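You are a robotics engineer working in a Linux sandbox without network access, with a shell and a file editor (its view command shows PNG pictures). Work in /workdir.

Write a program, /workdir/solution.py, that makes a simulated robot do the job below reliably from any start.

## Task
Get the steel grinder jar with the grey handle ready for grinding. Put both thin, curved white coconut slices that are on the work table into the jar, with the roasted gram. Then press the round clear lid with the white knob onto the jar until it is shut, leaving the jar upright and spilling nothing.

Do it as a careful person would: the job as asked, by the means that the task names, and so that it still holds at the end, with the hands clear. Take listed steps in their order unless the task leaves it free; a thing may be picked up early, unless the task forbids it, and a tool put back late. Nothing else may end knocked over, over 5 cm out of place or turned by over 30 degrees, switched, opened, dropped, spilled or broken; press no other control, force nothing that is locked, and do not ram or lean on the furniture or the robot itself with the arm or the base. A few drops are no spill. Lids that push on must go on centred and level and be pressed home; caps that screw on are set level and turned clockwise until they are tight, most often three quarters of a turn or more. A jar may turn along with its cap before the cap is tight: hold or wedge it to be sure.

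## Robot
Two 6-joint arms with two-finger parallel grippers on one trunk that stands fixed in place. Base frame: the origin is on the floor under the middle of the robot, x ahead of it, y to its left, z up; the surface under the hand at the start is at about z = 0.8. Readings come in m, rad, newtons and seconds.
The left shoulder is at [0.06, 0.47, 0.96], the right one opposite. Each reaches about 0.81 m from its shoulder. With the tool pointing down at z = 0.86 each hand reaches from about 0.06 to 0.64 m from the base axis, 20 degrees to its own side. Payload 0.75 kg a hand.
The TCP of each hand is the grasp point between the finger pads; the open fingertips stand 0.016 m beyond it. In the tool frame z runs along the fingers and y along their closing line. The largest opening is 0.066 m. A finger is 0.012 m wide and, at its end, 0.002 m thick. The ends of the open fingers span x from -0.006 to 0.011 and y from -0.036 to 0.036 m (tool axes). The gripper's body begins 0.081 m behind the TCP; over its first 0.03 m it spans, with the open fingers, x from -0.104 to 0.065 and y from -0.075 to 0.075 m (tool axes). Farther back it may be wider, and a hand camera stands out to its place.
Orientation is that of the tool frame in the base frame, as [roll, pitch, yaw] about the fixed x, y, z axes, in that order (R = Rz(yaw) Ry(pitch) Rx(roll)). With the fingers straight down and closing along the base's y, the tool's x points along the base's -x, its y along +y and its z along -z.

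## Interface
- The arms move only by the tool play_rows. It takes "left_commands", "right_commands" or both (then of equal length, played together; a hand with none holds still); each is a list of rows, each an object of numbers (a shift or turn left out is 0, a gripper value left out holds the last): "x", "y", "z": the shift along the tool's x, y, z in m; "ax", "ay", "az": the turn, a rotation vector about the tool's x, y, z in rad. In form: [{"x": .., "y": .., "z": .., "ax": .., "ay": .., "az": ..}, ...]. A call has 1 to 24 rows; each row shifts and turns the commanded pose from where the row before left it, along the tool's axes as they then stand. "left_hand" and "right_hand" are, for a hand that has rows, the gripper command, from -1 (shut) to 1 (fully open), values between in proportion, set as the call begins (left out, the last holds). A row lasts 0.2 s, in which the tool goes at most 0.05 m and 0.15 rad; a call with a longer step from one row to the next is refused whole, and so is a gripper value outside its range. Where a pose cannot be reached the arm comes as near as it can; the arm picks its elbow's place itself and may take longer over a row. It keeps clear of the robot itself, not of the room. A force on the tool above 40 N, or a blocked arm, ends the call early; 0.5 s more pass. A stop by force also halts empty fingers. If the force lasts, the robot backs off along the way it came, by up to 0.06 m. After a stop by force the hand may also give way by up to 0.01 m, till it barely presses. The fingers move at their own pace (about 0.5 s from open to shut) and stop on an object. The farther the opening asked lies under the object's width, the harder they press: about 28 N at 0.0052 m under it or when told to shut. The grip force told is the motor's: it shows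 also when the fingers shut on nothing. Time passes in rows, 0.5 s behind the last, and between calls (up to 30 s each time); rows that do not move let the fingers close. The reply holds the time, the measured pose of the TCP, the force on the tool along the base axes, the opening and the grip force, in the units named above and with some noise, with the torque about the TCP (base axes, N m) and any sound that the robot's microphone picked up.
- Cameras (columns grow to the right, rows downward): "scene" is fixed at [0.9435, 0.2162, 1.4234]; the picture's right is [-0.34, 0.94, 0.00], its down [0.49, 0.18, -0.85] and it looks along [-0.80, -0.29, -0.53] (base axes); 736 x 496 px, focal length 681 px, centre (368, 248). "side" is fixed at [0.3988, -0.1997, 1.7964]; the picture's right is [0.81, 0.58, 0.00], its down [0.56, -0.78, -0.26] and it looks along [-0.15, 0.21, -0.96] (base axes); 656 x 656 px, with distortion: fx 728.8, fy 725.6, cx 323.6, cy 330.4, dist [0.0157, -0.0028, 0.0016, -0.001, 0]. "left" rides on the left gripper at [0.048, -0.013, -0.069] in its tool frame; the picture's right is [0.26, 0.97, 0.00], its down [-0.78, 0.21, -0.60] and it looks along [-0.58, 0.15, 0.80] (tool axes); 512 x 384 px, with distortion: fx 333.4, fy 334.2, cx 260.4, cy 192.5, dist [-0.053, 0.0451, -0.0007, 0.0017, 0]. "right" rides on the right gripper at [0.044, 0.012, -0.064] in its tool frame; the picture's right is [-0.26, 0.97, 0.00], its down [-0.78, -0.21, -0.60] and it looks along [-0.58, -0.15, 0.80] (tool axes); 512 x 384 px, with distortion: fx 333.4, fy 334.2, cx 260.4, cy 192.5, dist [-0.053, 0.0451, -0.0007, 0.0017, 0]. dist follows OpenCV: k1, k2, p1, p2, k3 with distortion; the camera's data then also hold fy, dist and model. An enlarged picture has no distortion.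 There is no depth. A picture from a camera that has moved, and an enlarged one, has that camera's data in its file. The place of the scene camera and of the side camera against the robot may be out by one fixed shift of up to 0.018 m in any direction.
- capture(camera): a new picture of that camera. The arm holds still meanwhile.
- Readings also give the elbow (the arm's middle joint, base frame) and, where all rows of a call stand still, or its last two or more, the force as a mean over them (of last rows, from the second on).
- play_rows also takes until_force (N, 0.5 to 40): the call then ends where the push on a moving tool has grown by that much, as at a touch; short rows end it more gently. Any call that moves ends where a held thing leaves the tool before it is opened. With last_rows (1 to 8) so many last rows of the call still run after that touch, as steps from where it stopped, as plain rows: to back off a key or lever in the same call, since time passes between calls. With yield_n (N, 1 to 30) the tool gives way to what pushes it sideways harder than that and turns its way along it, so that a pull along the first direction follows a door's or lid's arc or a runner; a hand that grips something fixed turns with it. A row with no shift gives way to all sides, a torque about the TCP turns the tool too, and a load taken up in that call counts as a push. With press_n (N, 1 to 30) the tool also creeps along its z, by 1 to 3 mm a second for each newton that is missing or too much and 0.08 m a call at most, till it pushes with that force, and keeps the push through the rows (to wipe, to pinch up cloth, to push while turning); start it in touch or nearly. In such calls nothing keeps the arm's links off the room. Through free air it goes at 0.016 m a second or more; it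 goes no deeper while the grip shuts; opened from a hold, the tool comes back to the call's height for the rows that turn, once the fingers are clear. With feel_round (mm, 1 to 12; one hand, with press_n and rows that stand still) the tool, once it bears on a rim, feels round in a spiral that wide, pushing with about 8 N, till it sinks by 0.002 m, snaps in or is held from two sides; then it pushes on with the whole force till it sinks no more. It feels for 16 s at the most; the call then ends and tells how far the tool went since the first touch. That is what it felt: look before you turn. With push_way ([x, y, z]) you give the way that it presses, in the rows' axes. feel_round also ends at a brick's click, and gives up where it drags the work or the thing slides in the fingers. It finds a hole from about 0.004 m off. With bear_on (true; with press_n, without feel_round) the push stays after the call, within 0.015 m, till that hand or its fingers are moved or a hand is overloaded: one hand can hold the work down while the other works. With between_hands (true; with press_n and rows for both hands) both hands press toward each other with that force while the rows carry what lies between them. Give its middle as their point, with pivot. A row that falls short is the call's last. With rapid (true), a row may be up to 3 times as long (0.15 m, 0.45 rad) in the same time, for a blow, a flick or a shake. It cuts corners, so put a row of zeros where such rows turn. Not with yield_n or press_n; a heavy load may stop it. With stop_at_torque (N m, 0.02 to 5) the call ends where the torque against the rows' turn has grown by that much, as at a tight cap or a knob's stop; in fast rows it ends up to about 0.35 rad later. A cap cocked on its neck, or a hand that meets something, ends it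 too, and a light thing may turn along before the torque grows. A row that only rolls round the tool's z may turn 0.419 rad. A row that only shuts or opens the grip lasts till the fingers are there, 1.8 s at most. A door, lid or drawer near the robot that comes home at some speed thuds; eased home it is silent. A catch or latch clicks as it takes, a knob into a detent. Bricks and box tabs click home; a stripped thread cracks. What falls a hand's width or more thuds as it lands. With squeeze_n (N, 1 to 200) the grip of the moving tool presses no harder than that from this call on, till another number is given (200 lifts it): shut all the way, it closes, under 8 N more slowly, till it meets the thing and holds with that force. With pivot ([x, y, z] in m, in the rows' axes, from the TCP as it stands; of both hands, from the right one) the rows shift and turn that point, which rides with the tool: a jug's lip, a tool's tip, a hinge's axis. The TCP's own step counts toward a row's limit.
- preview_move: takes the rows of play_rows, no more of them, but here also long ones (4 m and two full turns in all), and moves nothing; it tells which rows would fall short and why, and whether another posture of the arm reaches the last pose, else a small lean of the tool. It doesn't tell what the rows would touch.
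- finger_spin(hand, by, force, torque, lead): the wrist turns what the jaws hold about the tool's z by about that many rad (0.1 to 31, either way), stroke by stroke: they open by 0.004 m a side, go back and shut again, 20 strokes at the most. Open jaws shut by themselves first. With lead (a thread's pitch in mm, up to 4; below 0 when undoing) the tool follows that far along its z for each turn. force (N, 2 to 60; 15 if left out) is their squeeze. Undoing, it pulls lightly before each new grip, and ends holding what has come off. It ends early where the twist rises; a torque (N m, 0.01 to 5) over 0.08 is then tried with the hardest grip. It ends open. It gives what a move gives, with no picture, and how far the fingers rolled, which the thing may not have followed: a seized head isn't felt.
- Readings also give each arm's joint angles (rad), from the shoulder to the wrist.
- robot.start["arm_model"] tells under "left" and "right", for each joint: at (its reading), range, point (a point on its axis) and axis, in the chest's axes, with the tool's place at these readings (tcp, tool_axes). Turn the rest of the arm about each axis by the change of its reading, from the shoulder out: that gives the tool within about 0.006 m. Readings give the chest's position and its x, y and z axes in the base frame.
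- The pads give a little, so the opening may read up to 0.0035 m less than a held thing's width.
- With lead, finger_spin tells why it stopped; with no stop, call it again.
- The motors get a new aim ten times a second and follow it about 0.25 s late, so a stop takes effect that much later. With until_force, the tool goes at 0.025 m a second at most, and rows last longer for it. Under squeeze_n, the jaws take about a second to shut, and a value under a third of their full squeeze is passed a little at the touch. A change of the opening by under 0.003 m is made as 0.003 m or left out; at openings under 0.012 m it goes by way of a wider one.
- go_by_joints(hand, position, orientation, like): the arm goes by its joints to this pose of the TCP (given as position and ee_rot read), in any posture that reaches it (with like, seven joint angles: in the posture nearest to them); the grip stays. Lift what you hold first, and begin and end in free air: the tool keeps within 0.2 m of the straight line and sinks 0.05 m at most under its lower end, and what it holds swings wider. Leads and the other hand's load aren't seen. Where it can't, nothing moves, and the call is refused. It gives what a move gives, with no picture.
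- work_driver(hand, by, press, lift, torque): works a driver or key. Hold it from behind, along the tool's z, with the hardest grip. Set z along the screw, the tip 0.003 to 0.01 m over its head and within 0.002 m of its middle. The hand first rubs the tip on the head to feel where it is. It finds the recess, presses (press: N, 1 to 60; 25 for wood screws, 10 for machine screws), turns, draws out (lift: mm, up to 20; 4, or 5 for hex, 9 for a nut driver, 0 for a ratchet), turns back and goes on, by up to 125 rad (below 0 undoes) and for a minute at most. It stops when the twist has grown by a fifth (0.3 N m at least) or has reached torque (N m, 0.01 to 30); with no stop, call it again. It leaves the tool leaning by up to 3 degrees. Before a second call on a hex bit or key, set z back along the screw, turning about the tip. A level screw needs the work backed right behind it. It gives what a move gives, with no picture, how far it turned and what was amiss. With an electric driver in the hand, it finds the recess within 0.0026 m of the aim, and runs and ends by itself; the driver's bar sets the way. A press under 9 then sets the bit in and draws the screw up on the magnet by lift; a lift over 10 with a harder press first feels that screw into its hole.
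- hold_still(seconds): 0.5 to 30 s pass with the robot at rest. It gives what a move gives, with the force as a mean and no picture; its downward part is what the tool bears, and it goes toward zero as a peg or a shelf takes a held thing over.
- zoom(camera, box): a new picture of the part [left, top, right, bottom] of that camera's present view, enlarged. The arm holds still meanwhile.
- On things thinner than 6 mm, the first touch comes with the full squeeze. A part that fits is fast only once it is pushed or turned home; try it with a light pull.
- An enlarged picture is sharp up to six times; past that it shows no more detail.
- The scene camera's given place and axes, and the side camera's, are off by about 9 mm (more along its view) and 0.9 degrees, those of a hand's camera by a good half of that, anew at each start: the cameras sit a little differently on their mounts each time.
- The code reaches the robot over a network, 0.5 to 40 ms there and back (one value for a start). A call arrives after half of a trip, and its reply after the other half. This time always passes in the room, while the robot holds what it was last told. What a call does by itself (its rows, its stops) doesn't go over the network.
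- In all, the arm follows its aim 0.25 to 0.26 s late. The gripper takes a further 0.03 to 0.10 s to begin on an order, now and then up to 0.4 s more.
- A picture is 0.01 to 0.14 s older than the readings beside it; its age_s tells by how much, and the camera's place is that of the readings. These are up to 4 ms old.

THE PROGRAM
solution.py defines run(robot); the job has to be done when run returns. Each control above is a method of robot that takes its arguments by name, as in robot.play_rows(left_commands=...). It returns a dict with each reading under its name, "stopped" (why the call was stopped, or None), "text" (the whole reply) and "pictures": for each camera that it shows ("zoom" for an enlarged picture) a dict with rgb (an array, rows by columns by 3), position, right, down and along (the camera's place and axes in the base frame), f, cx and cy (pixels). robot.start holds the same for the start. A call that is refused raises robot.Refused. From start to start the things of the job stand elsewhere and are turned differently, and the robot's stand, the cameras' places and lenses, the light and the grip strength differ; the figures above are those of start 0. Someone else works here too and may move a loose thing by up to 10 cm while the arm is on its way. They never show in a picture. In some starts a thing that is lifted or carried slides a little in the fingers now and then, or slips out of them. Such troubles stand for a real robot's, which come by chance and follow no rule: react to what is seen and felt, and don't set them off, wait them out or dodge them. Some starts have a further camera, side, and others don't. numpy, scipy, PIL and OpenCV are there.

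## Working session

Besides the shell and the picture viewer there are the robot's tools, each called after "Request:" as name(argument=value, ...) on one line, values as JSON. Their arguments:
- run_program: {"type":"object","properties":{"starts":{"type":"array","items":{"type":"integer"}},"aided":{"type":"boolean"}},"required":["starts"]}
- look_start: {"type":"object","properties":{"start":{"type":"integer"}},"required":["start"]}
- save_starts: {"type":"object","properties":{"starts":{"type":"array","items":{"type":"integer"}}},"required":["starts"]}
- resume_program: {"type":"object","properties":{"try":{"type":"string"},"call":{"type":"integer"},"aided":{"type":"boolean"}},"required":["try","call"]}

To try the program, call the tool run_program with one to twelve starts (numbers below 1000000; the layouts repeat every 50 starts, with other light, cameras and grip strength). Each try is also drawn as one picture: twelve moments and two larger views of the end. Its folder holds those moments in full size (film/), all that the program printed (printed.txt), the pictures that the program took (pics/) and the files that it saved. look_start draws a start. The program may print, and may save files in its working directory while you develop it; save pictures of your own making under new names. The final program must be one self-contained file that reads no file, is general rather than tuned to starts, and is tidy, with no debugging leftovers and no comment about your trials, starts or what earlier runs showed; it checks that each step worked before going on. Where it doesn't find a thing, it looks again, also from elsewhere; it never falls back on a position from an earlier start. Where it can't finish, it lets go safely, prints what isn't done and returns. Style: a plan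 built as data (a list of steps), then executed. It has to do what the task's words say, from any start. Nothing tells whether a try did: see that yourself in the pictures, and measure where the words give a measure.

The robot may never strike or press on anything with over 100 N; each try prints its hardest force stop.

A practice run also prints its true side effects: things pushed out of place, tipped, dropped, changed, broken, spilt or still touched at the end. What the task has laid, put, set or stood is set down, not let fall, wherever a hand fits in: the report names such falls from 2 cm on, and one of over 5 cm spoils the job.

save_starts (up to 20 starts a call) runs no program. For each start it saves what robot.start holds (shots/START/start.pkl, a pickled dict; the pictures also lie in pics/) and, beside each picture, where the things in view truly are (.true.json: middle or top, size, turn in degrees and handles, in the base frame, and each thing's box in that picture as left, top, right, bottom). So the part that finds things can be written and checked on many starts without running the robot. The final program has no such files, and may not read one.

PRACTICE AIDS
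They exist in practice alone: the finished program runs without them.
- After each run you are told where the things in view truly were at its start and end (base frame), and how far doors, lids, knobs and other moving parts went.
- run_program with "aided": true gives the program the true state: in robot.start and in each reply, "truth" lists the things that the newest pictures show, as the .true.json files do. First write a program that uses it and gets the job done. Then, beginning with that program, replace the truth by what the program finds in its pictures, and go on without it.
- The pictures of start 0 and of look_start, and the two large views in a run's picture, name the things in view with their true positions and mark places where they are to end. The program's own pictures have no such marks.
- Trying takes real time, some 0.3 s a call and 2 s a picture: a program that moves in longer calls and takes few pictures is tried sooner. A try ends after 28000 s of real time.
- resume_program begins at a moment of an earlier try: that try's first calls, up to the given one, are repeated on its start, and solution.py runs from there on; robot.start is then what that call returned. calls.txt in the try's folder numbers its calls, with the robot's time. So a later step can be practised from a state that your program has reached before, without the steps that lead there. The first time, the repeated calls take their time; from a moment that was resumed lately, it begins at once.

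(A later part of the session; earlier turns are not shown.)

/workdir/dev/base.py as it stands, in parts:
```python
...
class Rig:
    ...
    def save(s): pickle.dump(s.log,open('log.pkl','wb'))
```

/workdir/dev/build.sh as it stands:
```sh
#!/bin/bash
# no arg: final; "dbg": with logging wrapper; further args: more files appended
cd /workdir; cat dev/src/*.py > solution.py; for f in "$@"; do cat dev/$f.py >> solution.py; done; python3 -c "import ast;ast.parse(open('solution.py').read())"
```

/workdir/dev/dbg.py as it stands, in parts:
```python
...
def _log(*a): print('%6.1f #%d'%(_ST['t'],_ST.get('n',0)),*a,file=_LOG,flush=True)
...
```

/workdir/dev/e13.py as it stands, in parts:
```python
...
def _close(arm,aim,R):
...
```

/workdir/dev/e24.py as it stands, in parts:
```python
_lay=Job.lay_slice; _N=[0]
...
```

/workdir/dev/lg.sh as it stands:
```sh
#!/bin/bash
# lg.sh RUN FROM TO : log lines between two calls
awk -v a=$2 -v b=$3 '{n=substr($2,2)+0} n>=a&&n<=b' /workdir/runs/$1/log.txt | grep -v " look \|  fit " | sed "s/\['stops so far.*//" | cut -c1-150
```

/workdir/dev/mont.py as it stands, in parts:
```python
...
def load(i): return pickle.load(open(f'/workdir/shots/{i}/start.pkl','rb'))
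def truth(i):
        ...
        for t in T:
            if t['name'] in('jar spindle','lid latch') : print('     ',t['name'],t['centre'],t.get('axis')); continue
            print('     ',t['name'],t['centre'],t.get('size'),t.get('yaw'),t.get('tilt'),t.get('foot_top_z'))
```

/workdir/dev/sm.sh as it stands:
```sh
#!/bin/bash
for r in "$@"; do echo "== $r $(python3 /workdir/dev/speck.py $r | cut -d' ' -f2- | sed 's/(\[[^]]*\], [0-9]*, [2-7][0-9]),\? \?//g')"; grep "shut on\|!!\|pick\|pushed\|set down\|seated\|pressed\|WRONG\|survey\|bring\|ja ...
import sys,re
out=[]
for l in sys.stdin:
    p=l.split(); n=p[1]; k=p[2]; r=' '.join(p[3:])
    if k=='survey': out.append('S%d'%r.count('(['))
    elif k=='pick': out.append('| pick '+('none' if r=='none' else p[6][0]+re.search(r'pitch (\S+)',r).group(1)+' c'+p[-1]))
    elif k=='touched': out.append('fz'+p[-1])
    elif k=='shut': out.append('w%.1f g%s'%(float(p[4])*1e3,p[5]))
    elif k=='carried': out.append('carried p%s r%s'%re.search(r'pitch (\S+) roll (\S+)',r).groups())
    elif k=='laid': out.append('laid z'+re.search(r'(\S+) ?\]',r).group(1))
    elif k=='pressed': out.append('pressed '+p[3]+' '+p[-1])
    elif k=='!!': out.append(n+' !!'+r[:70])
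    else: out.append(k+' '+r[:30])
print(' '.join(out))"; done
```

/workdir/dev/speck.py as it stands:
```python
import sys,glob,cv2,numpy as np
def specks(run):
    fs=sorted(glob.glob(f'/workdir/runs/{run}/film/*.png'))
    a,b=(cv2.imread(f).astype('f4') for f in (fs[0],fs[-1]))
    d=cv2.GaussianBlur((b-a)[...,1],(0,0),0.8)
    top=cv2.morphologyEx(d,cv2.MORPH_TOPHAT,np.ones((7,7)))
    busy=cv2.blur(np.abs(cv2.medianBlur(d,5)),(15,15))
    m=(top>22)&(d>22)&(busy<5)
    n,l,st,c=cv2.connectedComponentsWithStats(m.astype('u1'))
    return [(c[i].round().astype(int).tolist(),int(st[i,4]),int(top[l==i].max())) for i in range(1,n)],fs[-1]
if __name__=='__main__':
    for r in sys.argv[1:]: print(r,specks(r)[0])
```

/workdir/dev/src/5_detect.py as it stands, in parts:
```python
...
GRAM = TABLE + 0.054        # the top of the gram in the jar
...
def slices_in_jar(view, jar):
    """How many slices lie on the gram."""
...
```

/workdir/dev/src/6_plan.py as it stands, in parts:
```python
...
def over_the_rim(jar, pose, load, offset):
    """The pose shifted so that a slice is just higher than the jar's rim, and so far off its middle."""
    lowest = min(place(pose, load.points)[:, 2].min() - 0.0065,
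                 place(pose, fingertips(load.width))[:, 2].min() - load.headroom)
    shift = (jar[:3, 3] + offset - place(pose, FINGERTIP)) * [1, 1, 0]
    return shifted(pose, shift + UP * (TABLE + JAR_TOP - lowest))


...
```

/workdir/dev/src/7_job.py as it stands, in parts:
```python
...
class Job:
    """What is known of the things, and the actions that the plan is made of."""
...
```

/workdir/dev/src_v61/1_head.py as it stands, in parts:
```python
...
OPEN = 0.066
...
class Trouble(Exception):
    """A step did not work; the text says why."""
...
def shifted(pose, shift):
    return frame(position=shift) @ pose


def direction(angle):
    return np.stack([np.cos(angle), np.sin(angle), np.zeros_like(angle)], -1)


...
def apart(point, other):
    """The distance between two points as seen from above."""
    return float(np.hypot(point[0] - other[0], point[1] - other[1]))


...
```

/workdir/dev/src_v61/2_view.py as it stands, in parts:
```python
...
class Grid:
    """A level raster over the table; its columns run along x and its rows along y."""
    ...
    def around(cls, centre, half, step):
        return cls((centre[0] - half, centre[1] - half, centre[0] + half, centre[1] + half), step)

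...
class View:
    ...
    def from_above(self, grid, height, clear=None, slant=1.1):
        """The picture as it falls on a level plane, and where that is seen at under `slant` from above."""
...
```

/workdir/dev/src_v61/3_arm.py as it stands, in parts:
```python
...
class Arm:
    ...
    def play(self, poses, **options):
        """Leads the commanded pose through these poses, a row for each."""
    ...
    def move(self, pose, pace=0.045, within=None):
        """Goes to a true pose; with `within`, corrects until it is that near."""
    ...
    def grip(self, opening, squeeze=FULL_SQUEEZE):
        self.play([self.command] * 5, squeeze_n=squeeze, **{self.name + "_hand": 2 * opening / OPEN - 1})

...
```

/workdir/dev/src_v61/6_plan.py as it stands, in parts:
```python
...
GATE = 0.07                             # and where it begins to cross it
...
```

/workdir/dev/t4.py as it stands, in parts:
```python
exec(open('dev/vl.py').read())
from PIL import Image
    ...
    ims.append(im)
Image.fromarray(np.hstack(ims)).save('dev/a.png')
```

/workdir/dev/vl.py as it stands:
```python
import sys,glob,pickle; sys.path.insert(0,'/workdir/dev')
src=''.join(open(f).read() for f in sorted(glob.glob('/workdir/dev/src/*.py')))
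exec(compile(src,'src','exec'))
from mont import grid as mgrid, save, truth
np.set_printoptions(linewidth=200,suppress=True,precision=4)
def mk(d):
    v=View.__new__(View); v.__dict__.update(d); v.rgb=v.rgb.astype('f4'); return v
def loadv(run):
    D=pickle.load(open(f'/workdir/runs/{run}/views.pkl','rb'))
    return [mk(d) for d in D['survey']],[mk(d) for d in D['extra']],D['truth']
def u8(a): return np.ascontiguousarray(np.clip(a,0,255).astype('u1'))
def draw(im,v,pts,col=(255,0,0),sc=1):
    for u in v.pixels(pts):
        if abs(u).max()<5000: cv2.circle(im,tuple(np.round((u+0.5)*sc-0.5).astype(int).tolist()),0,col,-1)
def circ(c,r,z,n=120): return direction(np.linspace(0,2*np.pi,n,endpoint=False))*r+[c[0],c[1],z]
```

```bash
cd /workdir; dev/lg.sh 049_start2 68 78; dev/lg.sh 050_start3 738 745
```

```text
 155.8 #68 jar True [368.    2.7]
 159.4 #69      r [386.8 -70.1 934.9] F [-13.1 -16.2  -4.1] w 0.0057 g 8.1  
 159.4 #69       truth coconut slice0.052 [ 0.383 -0.069  0.925] 29 -35.0
 160.3 #70      r [387.4 -69.5 935.6] F [-13.8 -15.   -3.4] w 0.0057 g 8.4  
 160.3 #70       truth coconut slice0.052 [ 0.383 -0.069  0.926] 29 -35.0
 161.9 #71      r [382.9 -52.7 935.3] F [-13.  -16.9  -4.5] w 0.0057 g 8.6  
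 161.9 #71       truth coconut slice0.052 [ 0.379 -0.052  0.925] 29 -34.0
 163.6 #72      r [374.8 -25.2 934.9] F [-14.2 -19.   -4.7] w 0.0057 g 8.5  
 163.6 #72       truth coconut slice0.052 [ 0.371 -0.024  0.925] 29 -34.0
 165.2 #73      r [375.8 -24.  920.1] F [2.4 4.3 6.5] w 0.0057 g 8.5  
 165.2 #73       truth coconut slice0.052 [ 0.372 -0.023  0.91 ] 29 -35.0
 167.1 #74      r [376.3  -3.  901.2] F [-3.5 -5.  -1.7] w 0.0 g 24.0 stopped in row 5 (right hand): the held thing left the tool; the commanded pose 
 167.1 #74       truth coconut slice0.052 [ 0.372 -0.015  0.861] 168 -17.0
 167.1 #74 !! lay_slice the right arm was stopped in row 5 (right hand): the held thing left the tool; the commanded pose is now the measured one
 168.7 #75      l [ 309.6  223.3 1115.1] F [-5.39  3.27 -6.97] w 0.066 g 0.2  
 168.7 #75       truth coconut slice0.052 [ 0.372 -0.015  0.86 ] 171 -18.0
 170.2 #76      r [376.3  -2.9 901.4] F [-3.07 -4.12 -1.9 ] w 0.0 g 23.6  
 171.9 #77      r [376.3  -2.9 901.5] F [-2.74 -4.21 -1.28] w 0.018 g 0.0  
 173.7 #78      r [375.2  -4.7 923.9] F [-2.2 -1.6 -8.7] w 0.018 g 0.1  
1564.1 #739 jar True [321.3  47.8]
1567.4 #740      r [356.  -14.7 936.8] F [-10.  -15.8  -2. ] w 0.0076 g 4.8  
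1567.4 #740       truth coconut slice0.052 [ 0.354 -0.021  0.925] 155 -108.0
1568.7 #741      r [348.3  -0.1 936.6] F [-11.4 -19.4  -4.3] w 0.0076 g 5.5  
1568.7 #741       truth coconut slice0.052 [ 0.347 -0.006  0.925] 155 -108.0
1570.5 #742      r [348.1   0.4 936.1] F [-10.8  -18.79  -3.42] w 0.0196 g 0.1  
1570.5 #742       truth coconut slice0.052 [0.357 0.043 0.862] 125 107.0
1572.0 #743      r [348.3   0.7 936. ] F [ -9.51 -16.43  -2.83] w 0.0196 g 0.1  
1572.0 #743       truth coconut slice0.052 [0.357 0.043 0.86 ] 131 104.0
1572.0 #743 !! DROP r 0.055 [('52', 0.034, np.float64(0.86)), ('43', 0.005, np.float64(0.857))]
1573.5 #744      l [ 321.8  285.8 1118.9] F [ 2.28 -1.23  0.17] w 0.066 g 0.0  
1573.5 #744       truth coconut slice0.052 [0.357 0.043 0.86 ] 135 103.0
1575.0 #745      r [348.3   1.1 936.1] F [ -7.51 -13.25  -1.82] w 0.0196 g 0.0  
1575.0 #745       truth coconut slice0.052 [0.357 0.043 0.859] 142 102.0
```

```bash
cd /workdir; python3 - <<'E'
import sys; sys.path.insert(0,'dev')
from mont import truth
K={i:[t['centre'][:2] for t in truth(i) if t['name']=='jar spindle'] for i in (5,7,8,10,12,26)}
open('dev/e25.py','w').write('''
_K=%r
_once=set()
def _which():
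    c=_ST['last']['jar spindle'][0]
    if 'i' not in _ST: _ST['i']=min(_K,key=lambda i:apart(_K[i][0],c))
    return _ST['i']
def _first(i,tag):
    if _which()!=i or tag in _once: return False
    _once.add(tag); _log('!! FAKE',tag); return True
_load=Job.load_slice; _close=Job.close_jar; _take=Job.take_lid; _lift=Job.lift; _lay=Job.lay_slice; _N=[0]
def _l(job):
    if _first(5,'slice 8mm'): job.slices[0].centre=job.slices[0].centre+0.008*direction(job.slices[0].facing)[:2]
    elif job.loaded==1 and job.slices and _first(5,'slice 36mm'): job.slices[0].centre=job.slices[0].centre+[.03,-.02]
    if _first(7,'jar'): job.jar=shifted(job.jar,[.04,-.05,0])
    _load(job)
def _c(job):
    if _first(8,'lid'): job.lid=shifted(job.lid,[-.05,.04,0])
    if _first(7,'lid 6mm'): job.lid=shifted(job.lid,[.004,.005,0])
    _close(job)
    if _first(10,'after press'): raise Trouble('fake')
def _t(job):
    r=_take(job)
    if _first(10,'jar with lid held'): job.jar=shifted(job.jar,[-.06,.03,0])
    return r
def _li(job,arm,g):
    _lift(job,arm,g)
    if _first(8,'jar with slice held'): job.jar=shifted(job.jar,[0.02,-.06,0])
def _drop(job,arm,drop,outward):
    _N[0]+=1
    if _which() not in (12,26) or _N[0]%%2==0: return _lay(job,arm,drop,outward)
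    r=np.random.default_rng(int(job.jar[0,3]*1e6)).uniform(.06,.075)
    arm.move(over_the_rim(job.jar,drop.pose,arm.load,max(GATE,r)*outward),.015)
    arm.move(over_the_rim(job.jar,drop.pose,arm.load,r*outward),.012)
    arm.grip(min(arm.opening+.012,OPEN)); arm.play([arm.command]*5)
    _log('!! DROP r',round(r,3),[(k[-2:],round(apart(c,_ST['last']['jar spindle'][0]),3),c[2]) for k,(c,_) in _ST['last'].items() if k.startswith('coco')])
    raise Trouble('test drop')
Job.lay_slice=_drop; Job.take_lid=_t; Job.lift=_li
PLAN=[replace(s,act={'load_slice':_l,'close_jar':_c}.get(s.act.__name__,s.act)) for s in PLAN]
_KEEP=False
'''%K)
print(K)
E
dev/build.sh dbg e25
```

```text
{5: [[0.36, 0.1]], 7: [[0.367, -0.076]], 8: [[0.327, -0.007]], 10: [[0.31, 0.05]], 12: [[0.435, 0.068]], 26: [[0.31, 0.1]]}
```

Request:
run_program(starts=[5,7,8,10,12,26], aided=true)

```text
start 5: the program ran to its end; ended at 691 s after 329 calls; force stops 0; side effects: none; picture: runs/051_start5/film.png
truly, at the start (base frame, m): coconut slice middle [0.478, -0.08, 0.803], turned 108.0 degrees; grinder jar middle [0.383, 0.1, 0.856], turned 180.0 degrees; coconut slice middle [0.42, -0.163, 0.803], turned -75.0 degrees; lid latch middle [0.456, 0.1, 0.904], slid to 0.0 (shut 0.0, open 0.009); jar spindle middle [0.36, 0.1, 0.831], turned to -0.0 degrees (shut 0.0, open 360.0); grinder jar lid middle [0.44, 0.25, 0.823], turned -90.0 degrees
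truly, at the end (base frame, m): coconut slice middle [0.335, 0.106, 0.86], turned 138.0 degrees; grinder jar middle [0.381, 0.103, 0.856], turned 180.0 degrees; coconut slice middle [0.377, 0.132, 0.859], turned 167.0 degrees; dough ball middle [0.599, -0.436, 0.816]; grinder jar lid middle [0.358, 0.103, 0.922], turned -105.0 degrees
truly, parts that move: lid latch slides from 0 (shut) to 9 (open) mm: 0 at the start, 0 to 0 on the way, 0 at the end; jar spindle turns from 0 (shut) to 360 (open) degrees: -0 at the start, -0 to -0 on the way, 0 at the end
put the first slice into the jar: the slice is no longer where it was
put the second slice into the jar: the slice is no longer where it was
Done: both slices are in the jar and its lid is shut.

start 7: the program ran to its end; ended at 667 s after 323 calls; force stops 0; side effects: none; picture: runs/051_start7/film.png
truly, at the start (base frame, m): coconut slice middle [0.358, -0.285, 0.803], turned 119.0 degrees; grinder jar middle [0.356, -0.056, 0.856], turned -61.0 degrees; coconut slice middle [0.253, -0.26, 0.803], turned -8.0 degrees; lid latch middle [0.32, 0.008, 0.904], slid to 0.0 (shut 0.0, open 0.009); jar spindle middle [0.367, -0.076, 0.831], turned to -0.0 degrees (shut 0.0, open 360.0); steel bowl middle [0.565, 0.5, 0.828], turned -90.0 degrees; kitchen scale tare button middle [0.517, 0.656, 0.819], slid to -0.0 (shut 0.0, open 0.002)
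truly, at the end (base frame, m): coconut slice middle [0.386, -0.071, 0.86], turned 29.0 degrees; grinder jar middle [0.355, -0.054, 0.856], turned -61.0 degrees; coconut slice middle [0.37, -0.095, 0.859], turned 159.0 degrees; dough ball middle [0.549, -0.536, 0.816]; dough ball middle [0.555, -0.46, 0.816]; small steel plate middle [0.575, -0.5, 0.809], turned -90.0 degrees; dough ball middle [0.614, -0.501, 0.817]
truly, parts that move: lid latch slides from 0 (shut) to 9 (open) mm: 0 at the start, 0 to 0 on the way, 0 at the end; jar spindle turns from 0 (shut) to 360 (open) degrees: -0 at the start, -0 to -0 on the way, 0 at the end; kitchen scale tare button slides from 0 (shut) to 2 (open) mm: -0 at the start, -0 to -0 on the way, -0 at the end; pulse button slides from 0 (shut) to 4 (open) mm: -0 at the start, -0 to -0 on the way, -0 at the end; speed dial turns from 0 (shut) to 135 (open) degrees: 0 at the start, 0 to 0 on the way, 0 at the end; drive coupler turns from 0 (shut) to 360 (open) degrees: -0 at the start, -0 to -0 on the way, -0 at the end
put the first slice into the jar: the jar has been moved
press the lid shut: the lid is no longer where it was
Done: both slices are in the jar and its lid is shut.

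start 8: the program ran to its end; ended at 998 s after 463 calls; force stops 0; side effects: none; picture: runs/051_start8/film.png
truly, at the start (base frame, m): coconut slice middle [0.425, -0.105, 0.803], turned -178.0 degrees; grinder jar middle [0.35, -0.005, 0.856], turned -175.0 degrees; coconut slice middle [0.513, -0.165, 0.803], turned 75.0 degrees; lid latch middle [0.423, 0.0, 0.904], slid to 0.0 (shut 0.0, open 0.009); jar spindle middle [0.327, -0.007, 0.831], turned to -0.0 degrees (shut 0.0, open 360.0); grinder jar lid middle [0.44, 0.15, 0.823], turned -90.0 degrees
truly, at the end (base frame, m): coconut slice middle [0.316, -0.005, 0.859], turned 73.0 degrees; grinder jar middle [0.35, -0.005, 0.856], turned -175.0 degrees; coconut slice middle [0.324, -0.014, 0.859], turned 132.0 degrees; dough ball middle [0.599, -0.537, 0.816]; dough ball middle [0.605, -0.46, 0.816]; steel bowl middle [0.615, 0.5, 0.828], turned -90.0 degrees
truly, parts that move: lid latch slides from 0 (shut) to 9 (open) mm: 0 at the start, 0 to 0 on the way, 0 at the end; jar spindle turns from 0 (shut) to 360 (open) degrees: -0 at the start, -0 to -0 on the way, 0 at the end; pulse button slides from 0 (shut) to 4 (open) mm: -0 at the start, -0 to -0 on the way, -0 at the end; speed dial turns from 0 (shut) to 135 (open) degrees: 0 at the start, 0 to 0 on the way, 0 at the end
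put the second slice into the jar: the right arm was stopped in row 16 (right hand): the held thing left the tool; the commanded pose is now the measured one
press the lid shut: the lid is no longer where it was
Done: both slices are in the jar and its lid is shut.

start 10: the program ran to its end; ended at 652 s after 329 calls; force stops 0; side effects: none; picture: runs/051_start10/film.png
truly, at the start (base frame, m): coconut slice middle [0.519, -0.123, 0.803], turned -166.0 degrees; grinder jar middle [0.333, 0.05, 0.856], turned 180.0 degrees; coconut slice middle [0.367, -0.072, 0.803], turned 58.0 degrees; lid latch middle [0.406, 0.049, 0.904], slid to 0.0 (shut 0.0, open 0.009); jar spindle middle [0.31, 0.05, 0.831], turned to -0.0 degrees (shut 0.0, open 360.0); grinder jar lid middle [0.39, 0.2, 0.823], turned -90.0 degrees; dough ball middle [0.549, -0.486, 0.816]; small steel plate middle [0.575, -0.45, 0.809], turned -90.0 degrees; dough ball middle [0.555, -0.41, 0.816]
truly, at the end (base frame, m): coconut slice middle [0.301, 0.072, 0.859], turned -25.0 degrees; grinder jar middle [0.333, 0.05, 0.856], turned 180.0 degrees; coconut slice middle [0.282, 0.05, 0.857], turned -60.0 degrees; dough ball middle [0.549, -0.486, 0.816]; steel bowl middle [0.565, 0.55, 0.828], turned -90.0 degrees; dough ball middle [0.555, -0.41, 0.816]; small steel plate middle [0.575, -0.45, 0.809], turned -90.0 degrees
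truly, parts that move: lid latch slides from 0 (shut) to 9 (open) mm: 0 at the start, 0 to 0 on the way, 0 at the end; jar spindle turns from 0 (shut) to 360 (open) degrees: -0 at the start, -0 to -0 on the way, 0 at the end; speed dial turns from 0 (shut) to 135 (open) degrees: 0 at the start, 0 to 0 on the way, 0 at the end
put the second slice into the jar: the fingers have missed the slice
press the lid shut: fake
Done: both slices are in the jar and its lid is shut.

start 12: the program ran to its end; ended at 2872 s after 1220 calls; force stops 0; side effects: coconut was dropped, not set down; coconut slice was let fall 12 cm into its place; picture: runs/051_start12/film.png
truly, at the start (base frame, m): coconut slice middle [0.45, -0.175, 0.803], turned 77.0 degrees; grinder jar middle [0.457, 0.073, 0.856], turned -166.0 degrees; coconut slice middle [0.33, -0.119, 0.803], turned -86.0 degrees; lid latch middle [0.528, 0.09, 0.904], slid to 0.0 (shut 0.0, open 0.009); grinder jar lid middle [0.39, 0.25, 0.823], turned -90.0 degrees; jar spindle middle [0.435, 0.068, 0.831], turned to -0.0 degrees (shut 0.0, open 360.0)
truly, at the end (base frame, m): coconut slice middle [0.417, 0.085, 0.857], turned -2.0 degrees; grinder jar middle [0.457, 0.073, 0.856], turned -166.0 degrees; coconut slice middle [0.399, 0.008, 0.803], turned 166.0 degrees; dough ball middle [0.549, -0.436, 0.816]; grinder jar lid middle [0.39, 0.25, 0.823], turned -90.0 degrees; steel bowl middle [0.565, 0.6, 0.828], turned -90.0 degrees; dough ball middle [0.555, -0.36, 0.816]; small steel plate middle [0.575, -0.4, 0.809], turned -90.0 degrees; kitchen scale tare button middle [0.517, 0.755, 0.819], slid to -0.0 (shut 0.0, open 0.002); dough ball middle [0.614, -0.401, 0.817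]
truly, parts that move: lid latch slides from 0 (shut) to 9 (open) mm: 0 at the start, 0 to 0 on the way, 0 at the end; jar spindle turns from 0 (shut) to 360 (open) degrees: -0 at the start, -0 to -0 on the way, -0 at the end; kitchen scale tare button slides from 0 (shut) to 2 (open) mm: -0 at the start, -0 to -0 on the way, -0 at the end; pulse button slides from 0 (shut) to 4 (open) mm: -0 at the start, -0 to -0 on the way, -0 at the end
put the first slice into the jar: test drop
put the second slice into the jar: no slice is in sight on the table
put the second slice into the jar: no slice is in sight on the table
put the second slice into the jar: no slice is in sight on the table
put the second slice into the jar: no slice is in sight on the table
put the second slice into the jar: no slice is in sight on the table
put the second slice into the jar: no slice is in sight on the table
put the second slice into the jar: no slice is in sight on the table
Not done: put the second slice into the jar; press the lid shut; take the hands clear.

start 26: the program ran to its end; ended at 1854 s after 883 calls; force stops 0; side effects: none; picture: runs/051_start26/film.png
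truly, at the start (base frame, m): coconut slice middle [0.407, -0.014, 0.803], turned -98.0 degrees; grinder jar middle [0.333, 0.1, 0.856], turned 180.0 degrees; coconut slice middle [0.386, -0.162, 0.803], turned -33.0 degrees; lid latch middle [0.406, 0.099, 0.904], slid to 0.0 (shut 0.0, open 0.009); jar spindle middle [0.31, 0.1, 0.831], turned to -0.0 degrees (shut 0.0, open 360.0); grinder jar lid middle [0.39, 0.25, 0.823], turned -90.0 degrees; tablespoon middle [0.621, -0.095, 0.809], turned -101.0 degrees
truly, at the end (base frame, m): coconut slice middle [0.319, 0.127, 0.858], turned -24.0 degrees; grinder jar middle [0.332, 0.101, 0.856], turned 180.0 degrees; coconut slice middle [0.316, 0.109, 0.857], turned 172.0 degrees; dough ball middle [0.549, -0.436, 0.816]; dough ball middle [0.555, -0.36, 0.816]; steel bowl middle [0.565, 0.6, 0.828], turned -90.0 degrees; small steel plate middle [0.575, -0.4, 0.809], turned -90.0 degrees; dough ball middle [0.614, -0.401, 0.817]; kitchen scale tare button middle [0.517, 0.755, 0.819], slid to -0.0 (shut 0.0, open 0.002); grinder jar lid middle [0.309, 0.101, 0.922], turned -105.0 degrees
truly, parts that move: lid latch slides from 0 (shut) to 9 (open) mm: 0 at the start, 0 to 0 on the way, 0 at the end; jar spindle turns from 0 (shut) to 360 (open) degrees: -0 at the start, -0 to -0 on the way, 0 at the end; kitchen scale tare button slides from 0 (shut) to 2 (open) mm: -0 at the start, -0 to -0 on the way, -0 at the end; pulse button slides from 0 (shut) to 4 (open) mm: -0 at the start, -0 to -0 on the way, -0 at the end
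put the first slice into the jar: test drop
put the second slice into the jar: the right arm was stopped in row 9 (right hand): the held thing left the tool; the commanded pose is now the measured one
put the second slice into the jar: test drop
Done: both slices are in the jar and its lid is shut.
```

```bash
cd /workdir; dev/sm.sh 051_start{5,7,8,10,12,26} | cut -c1-1800; grep "survey\|pick\|pushed\|!!" runs/051_start12/log.txt | cut -c1-200 | head -24; grep "truth coconut slice0.043" runs/051_start12/log.txt | tail -12
```

```text
== 051_start5 []
S2 #38 !!FAKE slice 8mm | pick r0 c0.4 S2 | pick r0 c0.4 fz4.0 w42.8 g4.9 carried p30 r0 laid z94.5 #148 !!FAKE slice 36mm | pick none #160 !!push_slice the slice is no longer where it was S1 | pick r0 c2.0 fz6.07 w7.4 g7.3 carried p19 r20 laid z87.5 | pick l0 c0.0 bring 0.3s True seated True pressed True -7.3]
== 051_start7 []
S2 #37 !!FAKE jar | pick r0 c0.3 jar False [366.6 -76.4] S2 | pick r0 c0.3 fz4.23 w7.6 g5.6 carried p0 r0 laid z83. | pick r0 c0.3 fz-0.07 w42.6 g4.6 carried p0 r0 laid z83. #197 !!FAKE lid 6mm | pick l-30 c1.6 S0 | pick l-30 c1.8 bring 0.3s True seated True pressed True -6.2]
== 051_start8 []
S2 | pick r0 c3.0 fz5.45 w8.4 g13.8 #65 !!FAKE jar with slice held carried p0 r0 jar False [327.1 -4.8] carried p0 r0 laid z83. in jar: seen 0 true 1 WRONG in jar: seen 0 true 1 WRONG S1 | pick r0 c0.5 fz4.37 w42.3 g7.0 #181 !!carry the right arm was stopped in row 16 (right hand): the held thing in jar: seen 0 true 1 WRONG S1 | pick r0 c0.8 fz5.77 w42.0 g6.7 carried p0 r0 laid z83. in jar: seen 0 true 2 WRONG in jar: seen 1 true 2 WRONG S0 #342 !!FAKE lid | pick l-10 c0.5 S0 | pick l-10 c0.5 bring 0.3s True seated True pressed True -9.6]
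== 051_start10 []
S2 | pick r0 c2.8 fz3.51 w41.8 g6.3 carried p10 r0 laid z85.7 | pick r0 c2.3 fz3.38 #113 !!pinch the fingers have missed the slice S1 | pick r0 c1.7 fz4.6 w6.1 g15.9 carried p0 r-10 laid z84.7 | pick l0 c0.0 #243 !!FAKE jar with lid held jar False [302.6 53.6] bring 1.7s True seated True pressed True 5.1] #289 !!FAKE after press S0
== 051_start12 []
S2 | pick r0 c0.4 fz3.37 w41.8 g7.2 carried p30 r0 #73 !!DROP r 0.067 [('52', 0.243, np.float64(0.803)), ('43', 0.075, np.float S2 | pick none fz3.68 pushed  S1 | pick r0 c0.2 fz4.1 w7.6 g7.4 carried p29 r10 laid z87.8 S1 | pick none fz3.94 pushed  S0 S1 | pick none fz3.46 pushed  S0 S1 | pick none fz5.46 pushed  S0 S1 | pick none fz4.95 pushed  S0 S1 | pick none fz3.84 pushed  S0 S1 | pick none fz3.62 pushed  S0 S1 | pick none fz3.25 pushed 
== 051_start26 []
S2 | pick r0 c0.5 fz6.48 w41.5 g6.3 carried p20 r0 #73 !!DROP r 0.061 [('52', 0.15, np.float64(0.803)), ('43', 0.105, np.float6 S2 | pick r0 c0.8 fz4.16 w7.8 g5.5 carried p0 r20 laid z85.8 | pick r10 c2.7 fz5.12 w42.2 g6.4 #199 !!carry the right arm was stopped in row 9 (right hand): the held thing  S1 | pick none fz3.53 pushed  S1 | pick none fz4.82 pushed  S1 | pick r0 c0.8 fz5.5 w41.8 g7.4 carried p20 r0 #476 !!DROP r 0.073 [('52', 0.028, np.float64(0.858)), ('43', 0.094, np.float S1 | pick none fz4.11 pushed  S1 | pick none fz4.79 pushed  S1 | pick r0 c0.8 fz3.05 w41.8 g6.6 carried p20 r0 laid z87.9 in jar: seen 1 true 2 WRONG in jar: seen 1 true 2 WRONG S0 | pick l0 c0.0 bring 0.4s True seated True pressed True ]
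 102.3 #38 survey 7.4s jar [431.5  63.5] 14 lid [387.4 243.4 800. ] [([334.0, -125.3], [18.3, 47.0, 7.8], 0.62), ([449.3, -178.1], [39.5, 55.0, 8.4], 0.36)]
 102.3 #38 pick 0.3s open 0.066 right [ 321.2 -122.4  816. ] pitch 0 roll 0 twist 2.0 cost 0.4
 167.4 #73 !! DROP r 0.067 [('52', 0.243, np.float64(0.803)), ('43', 0.075, np.float64(0.803))]
 285.9 #118 survey 6.5s jar [431.6  63.5] 14 lid [387.4 243.5 800. ] [([387.7, -6.2], [17.7, 42.4, 7.1], 0.65), ([449.3, -178.2], [39.7, 55.0, 8.4], 0.36)]
 285.9 #118 pick none
 352.6 #158 pushed
 484.9 #208 survey 7.0s jar [431.2  63.3] 14 lid [387.4 243.5 800. ] [([449.3, -178.3], [40.0, 55.0, 8.3], 0.36)]
 484.9 #208 pick 1.1s open 0.022 right [ 449.5 -175.3  816. ] pitch 0 roll 0 twist 0.9 cost 0.2
 707.0 #310 survey 7.3s jar [431.3  63.4] 14 lid [387.3 243.4 800. ] [([383.4, 2.9], [20.0, 38.8, 6.7], 0.63)]
 707.0 #310 pick none
 784.2 #355 pushed
 916.6 #405 survey 7.3s jar [431.3  63.3] 14 lid [387.3 243.4 800. ] []
1051.4 #455 survey 7.6s jar [431.2  63.4] 14 lid [387.3 243.4 800. ] [([382.8, 3.2], [19.8, 40.4, 6.7], 0.64)]
1051.4 #455 pick none
1127.1 #498 pushed
1259.4 #547 survey 7.7s jar [431.3  63.3] 16 lid [387.4 243.5 800. ] []
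1395.2 #597 survey 8.0s jar [431.3  63.3] 14 lid [387.3 243.4 800. ] [([382.5, 3.5], [18.3, 39.7, 6.8], 0.65)]
1395.2 #597 pick none
1468.1 #637 pushed
1601.5 #688 survey 7.7s jar [431.3  63.3] 16 lid [387.3 243.4 800. ] []
1738.0 #739 survey 8.1s jar [431.3  63.4] 14 lid [387.3 243.4 800. ] [([383.5, 2.6], [19.3, 38.7, 6.7], 0.62)]
1738.0 #739 pick none
1813.6 #781 pushed
1947.0 #831 survey 8.1s jar [431.3  63.3] 16 lid [387.3 243.4 800. ] []
 153.3 #65       truth coconut slice0.043 [ 0.356 -0.074  0.852] 8 -178.0
 155.4 #66       truth coconut slice0.043 [ 0.359 -0.066  0.852] 7 169.0
 160.1 #67       truth coconut slice0.043 [ 0.36  -0.066  0.918] 37 165.0
 163.2 #70       truth coconut slice0.043 [ 0.396 -0.002  0.922] 37 165.0
 164.2 #71       truth coconut slice0.043 [0.399 0.001 0.921] 37 165.0
 165.9 #72       truth coconut slice0.043 [0.4   0.002 0.803] 8 176.0
 334.2 #149       truth coconut slice0.043 [0.4   0.004 0.803] 7 176.0
 336.1 #150       truth coconut slice0.043 [0.398 0.008 0.803] 8 169.0
 338.1 #151       truth coconut slice0.043 [0.397 0.009 0.803] 8 165.0
 339.8 #152       truth coconut slice0.043 [0.394 0.011 0.803] 8 162.0
1798.1 #773       truth coconut slice0.043 [0.395 0.011 0.803] 8 163.0
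2843.6 #1208       truth coconut slice0.043 [0.399 0.008 0.803] 8 166.0
```

```bash
cd /workdir; dev/lg.sh 051_start12 335 355 | cut -c1-100; cat > dev/t5.py <<'E'
exec(open('dev/vl.py').read())
from PIL import Image
import re
ims=[]
for run in ('051_start8','051_start26'):
    _,V,tr=loadv(run)
    for v in V:
        if hasattr(v,'count') and v.count is not None and len(ims)<7 and slices_in_jar(v,v.jar)!=v.count:
            g=Grid.around(v.jar[:2,3],.06,.0003); rgb,_=v.from_above(g,GRAM+.004); im=u8(rgb)[:400,:400].copy(); cv2.putText(im,'%d of %d'%(slices_in_jar(v,v.jar),v.count),(5,20),0,.7,(255,0,0),2); ims.append(im)
_,V,tr=loadv('051_start12')
L=[l for l in open('runs/051_start12/log.txt') if ' look ' in l and 312<int(l.split()[1][1:])<350]
print(L)
i=int(L[-1].split()[3]); ims.append(cv2.resize(u8(V[i].rgb),(400,400)))
ims+= [ims[-1]*0]*(8-len(ims))
Image.fromarray(np.vstack([np.hstack(ims[:4]),np.hstack(ims[4:8])])).save('dev/a.png')
E
OMP_NUM_THREADS=1 python3 dev/t5.py
```

```text
 755.0 #335      r [356.   25.9 819.2] F [ 9.  17.2 -7.7] w 0.0115 g 0.1  
 755.0 #335       truth coconut slice0.052 [0.416 0.085 0.858] 22 7.0
 756.1 #336      r [356.9  27.  831.6] F [ 0.6 -0.1 -8.6] w 0.0115 g 0.0  
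 757.6 #337      r [356.6  28.8 830.3] F [1.5 3.  2.5] w 0.0115 g 0.0  
 758.5 #338      r [357.3  27.9 830.8] F [ -6.5 -14.6   1.8] w 0.0115 g 0.1  
 759.5 #339      r [358.1  29.  830.4] F [ -8.1 -14.9   2.8] w 0.0115 g 0.0  
 760.6 #340      r [358.7  28.9 829.3] F [ 0.4 -1.1  4.2] w 0.0115 g 0.1  
 761.5 #341      r [355.8  26.7 824.9] F [-1.2 -0.6  3.5] w 0.0115 g 0.0  
 761.5 #341       truth coconut slice0.052 [0.417 0.085 0.858] 22 6.0
 762.7 #342      r [357.8  27.4 822.4] F [-0.2 -0.6  5.7] w 0.0115 g 0.1  
 763.6 #343      r [357.2  27.5 818.8] F [0.2 0.6 4.7] w 0.0115 g 0.2  
 764.5 #344      r [356.2  28.4 818. ] F [-0.2  1.9  5.2] w 0.0115 g 0.2  
 764.5 #344 lowered [-1.   0.7  0.3  1.9  2.6  6. ]
 765.5 #345      r [356.5  27.7 816.9] F [ -5.1 -10.3   4.1] w 0.0117 g 0.1  
 767.4 #346      r [362.   18.9 816.9] F [ 5.1 16.6 -4.3] w 0.0118 g 0.8  
 769.1 #347      r [370.6   3.5 817. ] F [ 5.5 16.3 -4.3] w 0.0118 g 0.3  
 770.6 #348      r [377.1  -7.3 816.7] F [ 6.8 16.4 -5.2] w 0.0118 g 0.4  
 772.2 #349      r [385.7 -21.5 817.1] F [ 7.  15.7 -5.6] w 0.0118 g 0.3  
 773.7 #350      r [392.3 -32.9 816.9] F [ 8.3 14.7 -6.9] w 0.0117 g 0.2  
 773.7 #350       truth coconut slice0.052 [0.417 0.085 0.858] 23 4.0
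 775.2 #351      r [398.6 -44.5 816.9] F [ 8.4 15.  -6.1] w 0.0117 g 0.8  
 776.8 #352      r [405.4 -56.8 816.7] F [ 8.6 14.6 -6.8] w 0.0117 g 0.0  
 778.3 #353      r [412.4 -66.9 817.6] F [ 9.8 13.5 -8.3] w 0.0115 g 0.1  
 781.2 #354      r [412.7 -69.4 882.4] F [ 0.6  0.2 -9.5] w 0.0115 g 0.0  
 784.2 #355      r [ 414.4  -67.4 1016.9] F [ 2.2  1.4 -8.3] w 0.0115 g 0.0  
 784.2 #355 pushed
[' 722.9 #313 look 76 left  touch [-0.6  0.4 -1.3 -1.4 -0.4 -0.3]\n', ' 735.5 #318 look 77 right  touch [ 1.5 -2.4  1.4  2.2  7.5 -0.3]\n', ' 735.5 #319 look 78 left zoom 3.1 touch [-0.6  0.4 -1.3 -1.4 -0.4 -0.3]\n', ' 740.4 #322 look 79 right  touch [ 0.5 -2.   1.4  2.2  7.5 -0.3]\n']
```

View /workdir/dev/a.png

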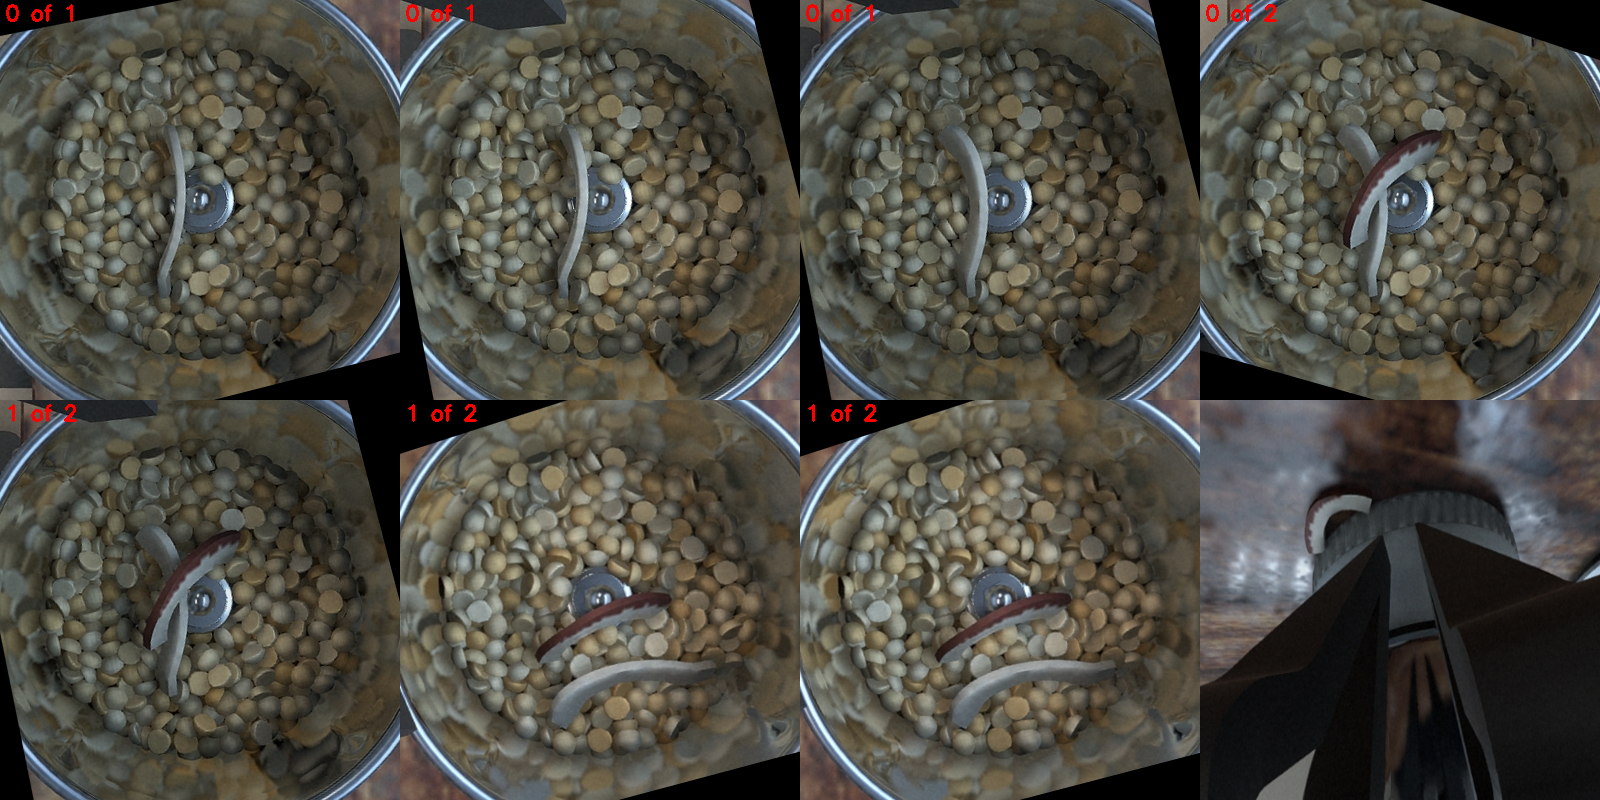

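```bash
cd /workdir; cat dev/e22.py; cat dev/r22.py; ls runs | grep 045; grep -h "RES\|!!" runs/045_start*/log.txt | cut -c1-200 | head -60
```

```text
import random, json
def _tr(name):
    return [v for k,v in _ST['last'].items() if k.startswith(name)][0]
_OUT=open('res.jsonl','w')
def _refind(job,arm,name):
    arm.load=None; arm.rise(); arm.grip(OPEN); job.look(arm)
    c=_tr(name)[0].copy(); c[2]=TABLE; views=[]
    for slant in (5,25):
        o=cheapest(arm,viewpoints(c,0.25,np.radians(slant),np.radians(-20+slant*0.6)),job.jar)
        if o is None: continue
        arm.move(o.pose); views.append(job.look(arm))
    g=Grid.around(c[:2],0.07,0.001)
    arcs=[a for a in find_slices(paleness(views,g,()),g,False) if apart(a.middle,c)<0.025]
    return arcs[0] if arcs else None
def _low(heading,pitch):
    if not pitch: return FINGERTIP
    P=hand_pose([0,0,0],heading,pitch); ends=place(P,[FINGERTIP+[s*0.005,0,0] for s in(-1,1)]); k=ends[:,2].argmin()
    return FINGERTIP+[(2*k-1)*0.005,0,0]
def _exp(robot):
    job=Job(robot); rnd=random.Random(int(robot.start['left_position'][0]*1e6)+5)
    job.survey(); arm=job.arms[1]; job.arms[0].park()
    arcs={('coconut slice0.05' if a.radius>0.027 else 'coconut slice0.04'):a for a in job.slices if a.radius<0.09}; job.slices=[]
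    for n,(name,arc) in enumerate(arcs.items()):
        end=_ST['t']+330; home=np.array([0.36,-0.2-0.13*n,TABLE])
        while _ST['t']<end and arc is not None:
            for _ in range(60):
                mode=rnd.choice(['top','topn','rake']); pitch=np.radians(rnd.choice([0,15,30,30,-15,-30])); heading=rnd.uniform(-np.pi,np.pi)
                d=home+0.05*direction(np.array(rnd.uniform(0,6.3)))-arc.middle; d=d/np.linalg.norm(d); ang=np.arctan2(d[1],d[0])
                if mode=='rake':
                    heading=ang+rnd.choice([0,np.pi]); c=arc.line.mean(0); back=((arc.line-c)@d).min()
                    P=hand_pose(c+d*(back-0.016),heading,pitch,point=FINGERTIP); P=shifted(P,UP*0.005*abs(np.sin(pitch))); op=0.012; L=0.08
                else:
                    P=hand_pose(arc.middle,heading,pitch,point=_low(heading,pitch)); op=0.0; L=0.06
                g=cheapest(arm,[Option(0,P,pitch,op)],job.jar,job.lid)
                if g and cheapest(arm,[Option(0,shifted(P,d*L),pitch,op)],job.jar,job.lid): break
            else: break
            R=dict(n=_ST['n'],kind=name[-1],mode=mode,pitch=round(np.degrees(pitch)),tilt0=_tr(name)[1],fs=[],
                   rel=round(np.degrees((ang-arc.facing+np.pi)%(2*np.pi)-np.pi)),hrel=round(np.degrees((ang-heading+np.pi)%(2*np.pi)-np.pi)))
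            c0=_tr(name)[0].copy()
            try:
                arm.rise(); arm.grip(op,7.5); arm.travel(g.pose)
                arm.move(arm.raised(g.pose,0.028),0.02); job.look(arm)
                if mode=='rake': R['left']=arm.touch_down(shifted(g.pose,-UP*0.002))
                else: R['left']=arm.touch_down(shifted(g.pose,UP*0.002))
                R['fs'].append(arm.force[2]); R['z']=[(arm.pose-g.pose)[2,3]]
                start=arm.pose
                if mode=='topn':
                    way=np.linalg.inv(arm.read_pose)[:3,:3]@-UP
                    arm.play([shifted(arm.command,d*s) for s in np.linspace(0,L,16)[1:]],press_n=3,push_way=way.tolist()); R['fs'].append(arm.force[2]); R['z'].append((arm.pose-g.pose)[2,3])
                else:
                    for s in np.arange(0.015,L+0.001,0.015):
                        arm.move(shifted(start,d*s),0.008); R['fs'].append(arm.force[2]); R['z'].append((arm.pose-g.pose)[2,3])
                R['hand']=float((arm.pose-start)[:3,3]@d)
            except Trouble as e: R['err']=str(e)[-60:]
            arc=_refind(job,arm,name); m=_tr(name)[0]-c0; R['went']=[float(m@d),float(np.cross(d,m)[2])]; R['tilt']=_tr(name)[1]
            print(json.dumps(R),file=_OUT,flush=True)
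_run=_exp
_KEEP=False
import json,glob,sys
rows=[]
for f in sorted(glob.glob(f'runs/{sys.argv[1]}_*/res.jsonl')):
    for l in open(f):
        r=json.loads(l); r['run']=f.split('/')[1]; rows.append(r)
for r in sorted(rows,key=lambda r:(r['mode'],r['kind'],r['pitch'])):
    print(r['run'][9:],'#%d'%r['n'],r['mode'],r['kind'],'p',r['pitch'],'rel',r['rel'],'hrel',r['hrel'],'t',r['tilt0'],r['tilt'],'F',[round(x) for x in r['fs']],'z',[round(1e3*x) for x in r.get('z',[])],'hand %.0f'%(1e3*r.get('hand',0)),'went',[round(1e3*x) for x in r['went']],r.get('err','')[:30])
045_start12
045_start20
045_start24
045_start27
```

```bash
cd /workdir; cat > dev/mkjar.py <<'E'
exec(open('dev/vl.py').read())
import os
out=[]
for f in sorted(glob.glob('runs/*/views.pkl')):
    run=f.split('/')[1]
    if run<'029': continue
    try: D=pickle.load(open(f,'rb'))
    except Exception: continue
    seen=set()
    for d in D['extra']:
        if isinstance(d,dict) and d.get('count') is not None:
            key=str([np.round(c[0],2).tolist() for k,c in d['truth'].items() if k.startswith('coco') and c[0][2]>.84])
            if key in seen: continue
            seen.add(key); v=mk(d); g=Grid.around(v.jar[:2,3],.056,.0005); rgb,s=v.from_above(g,GRAM+.004)
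            out.append((run,u8(rgb),s,d['count']))
pickle.dump(out,open('dev/jars.pkl','wb')); print(len(out),np.bincount([o[3] for o in out]))
E
OMP_NUM_THREADS=1 python3 dev/mkjar.py
```

```text
114 [14 53 47]
```

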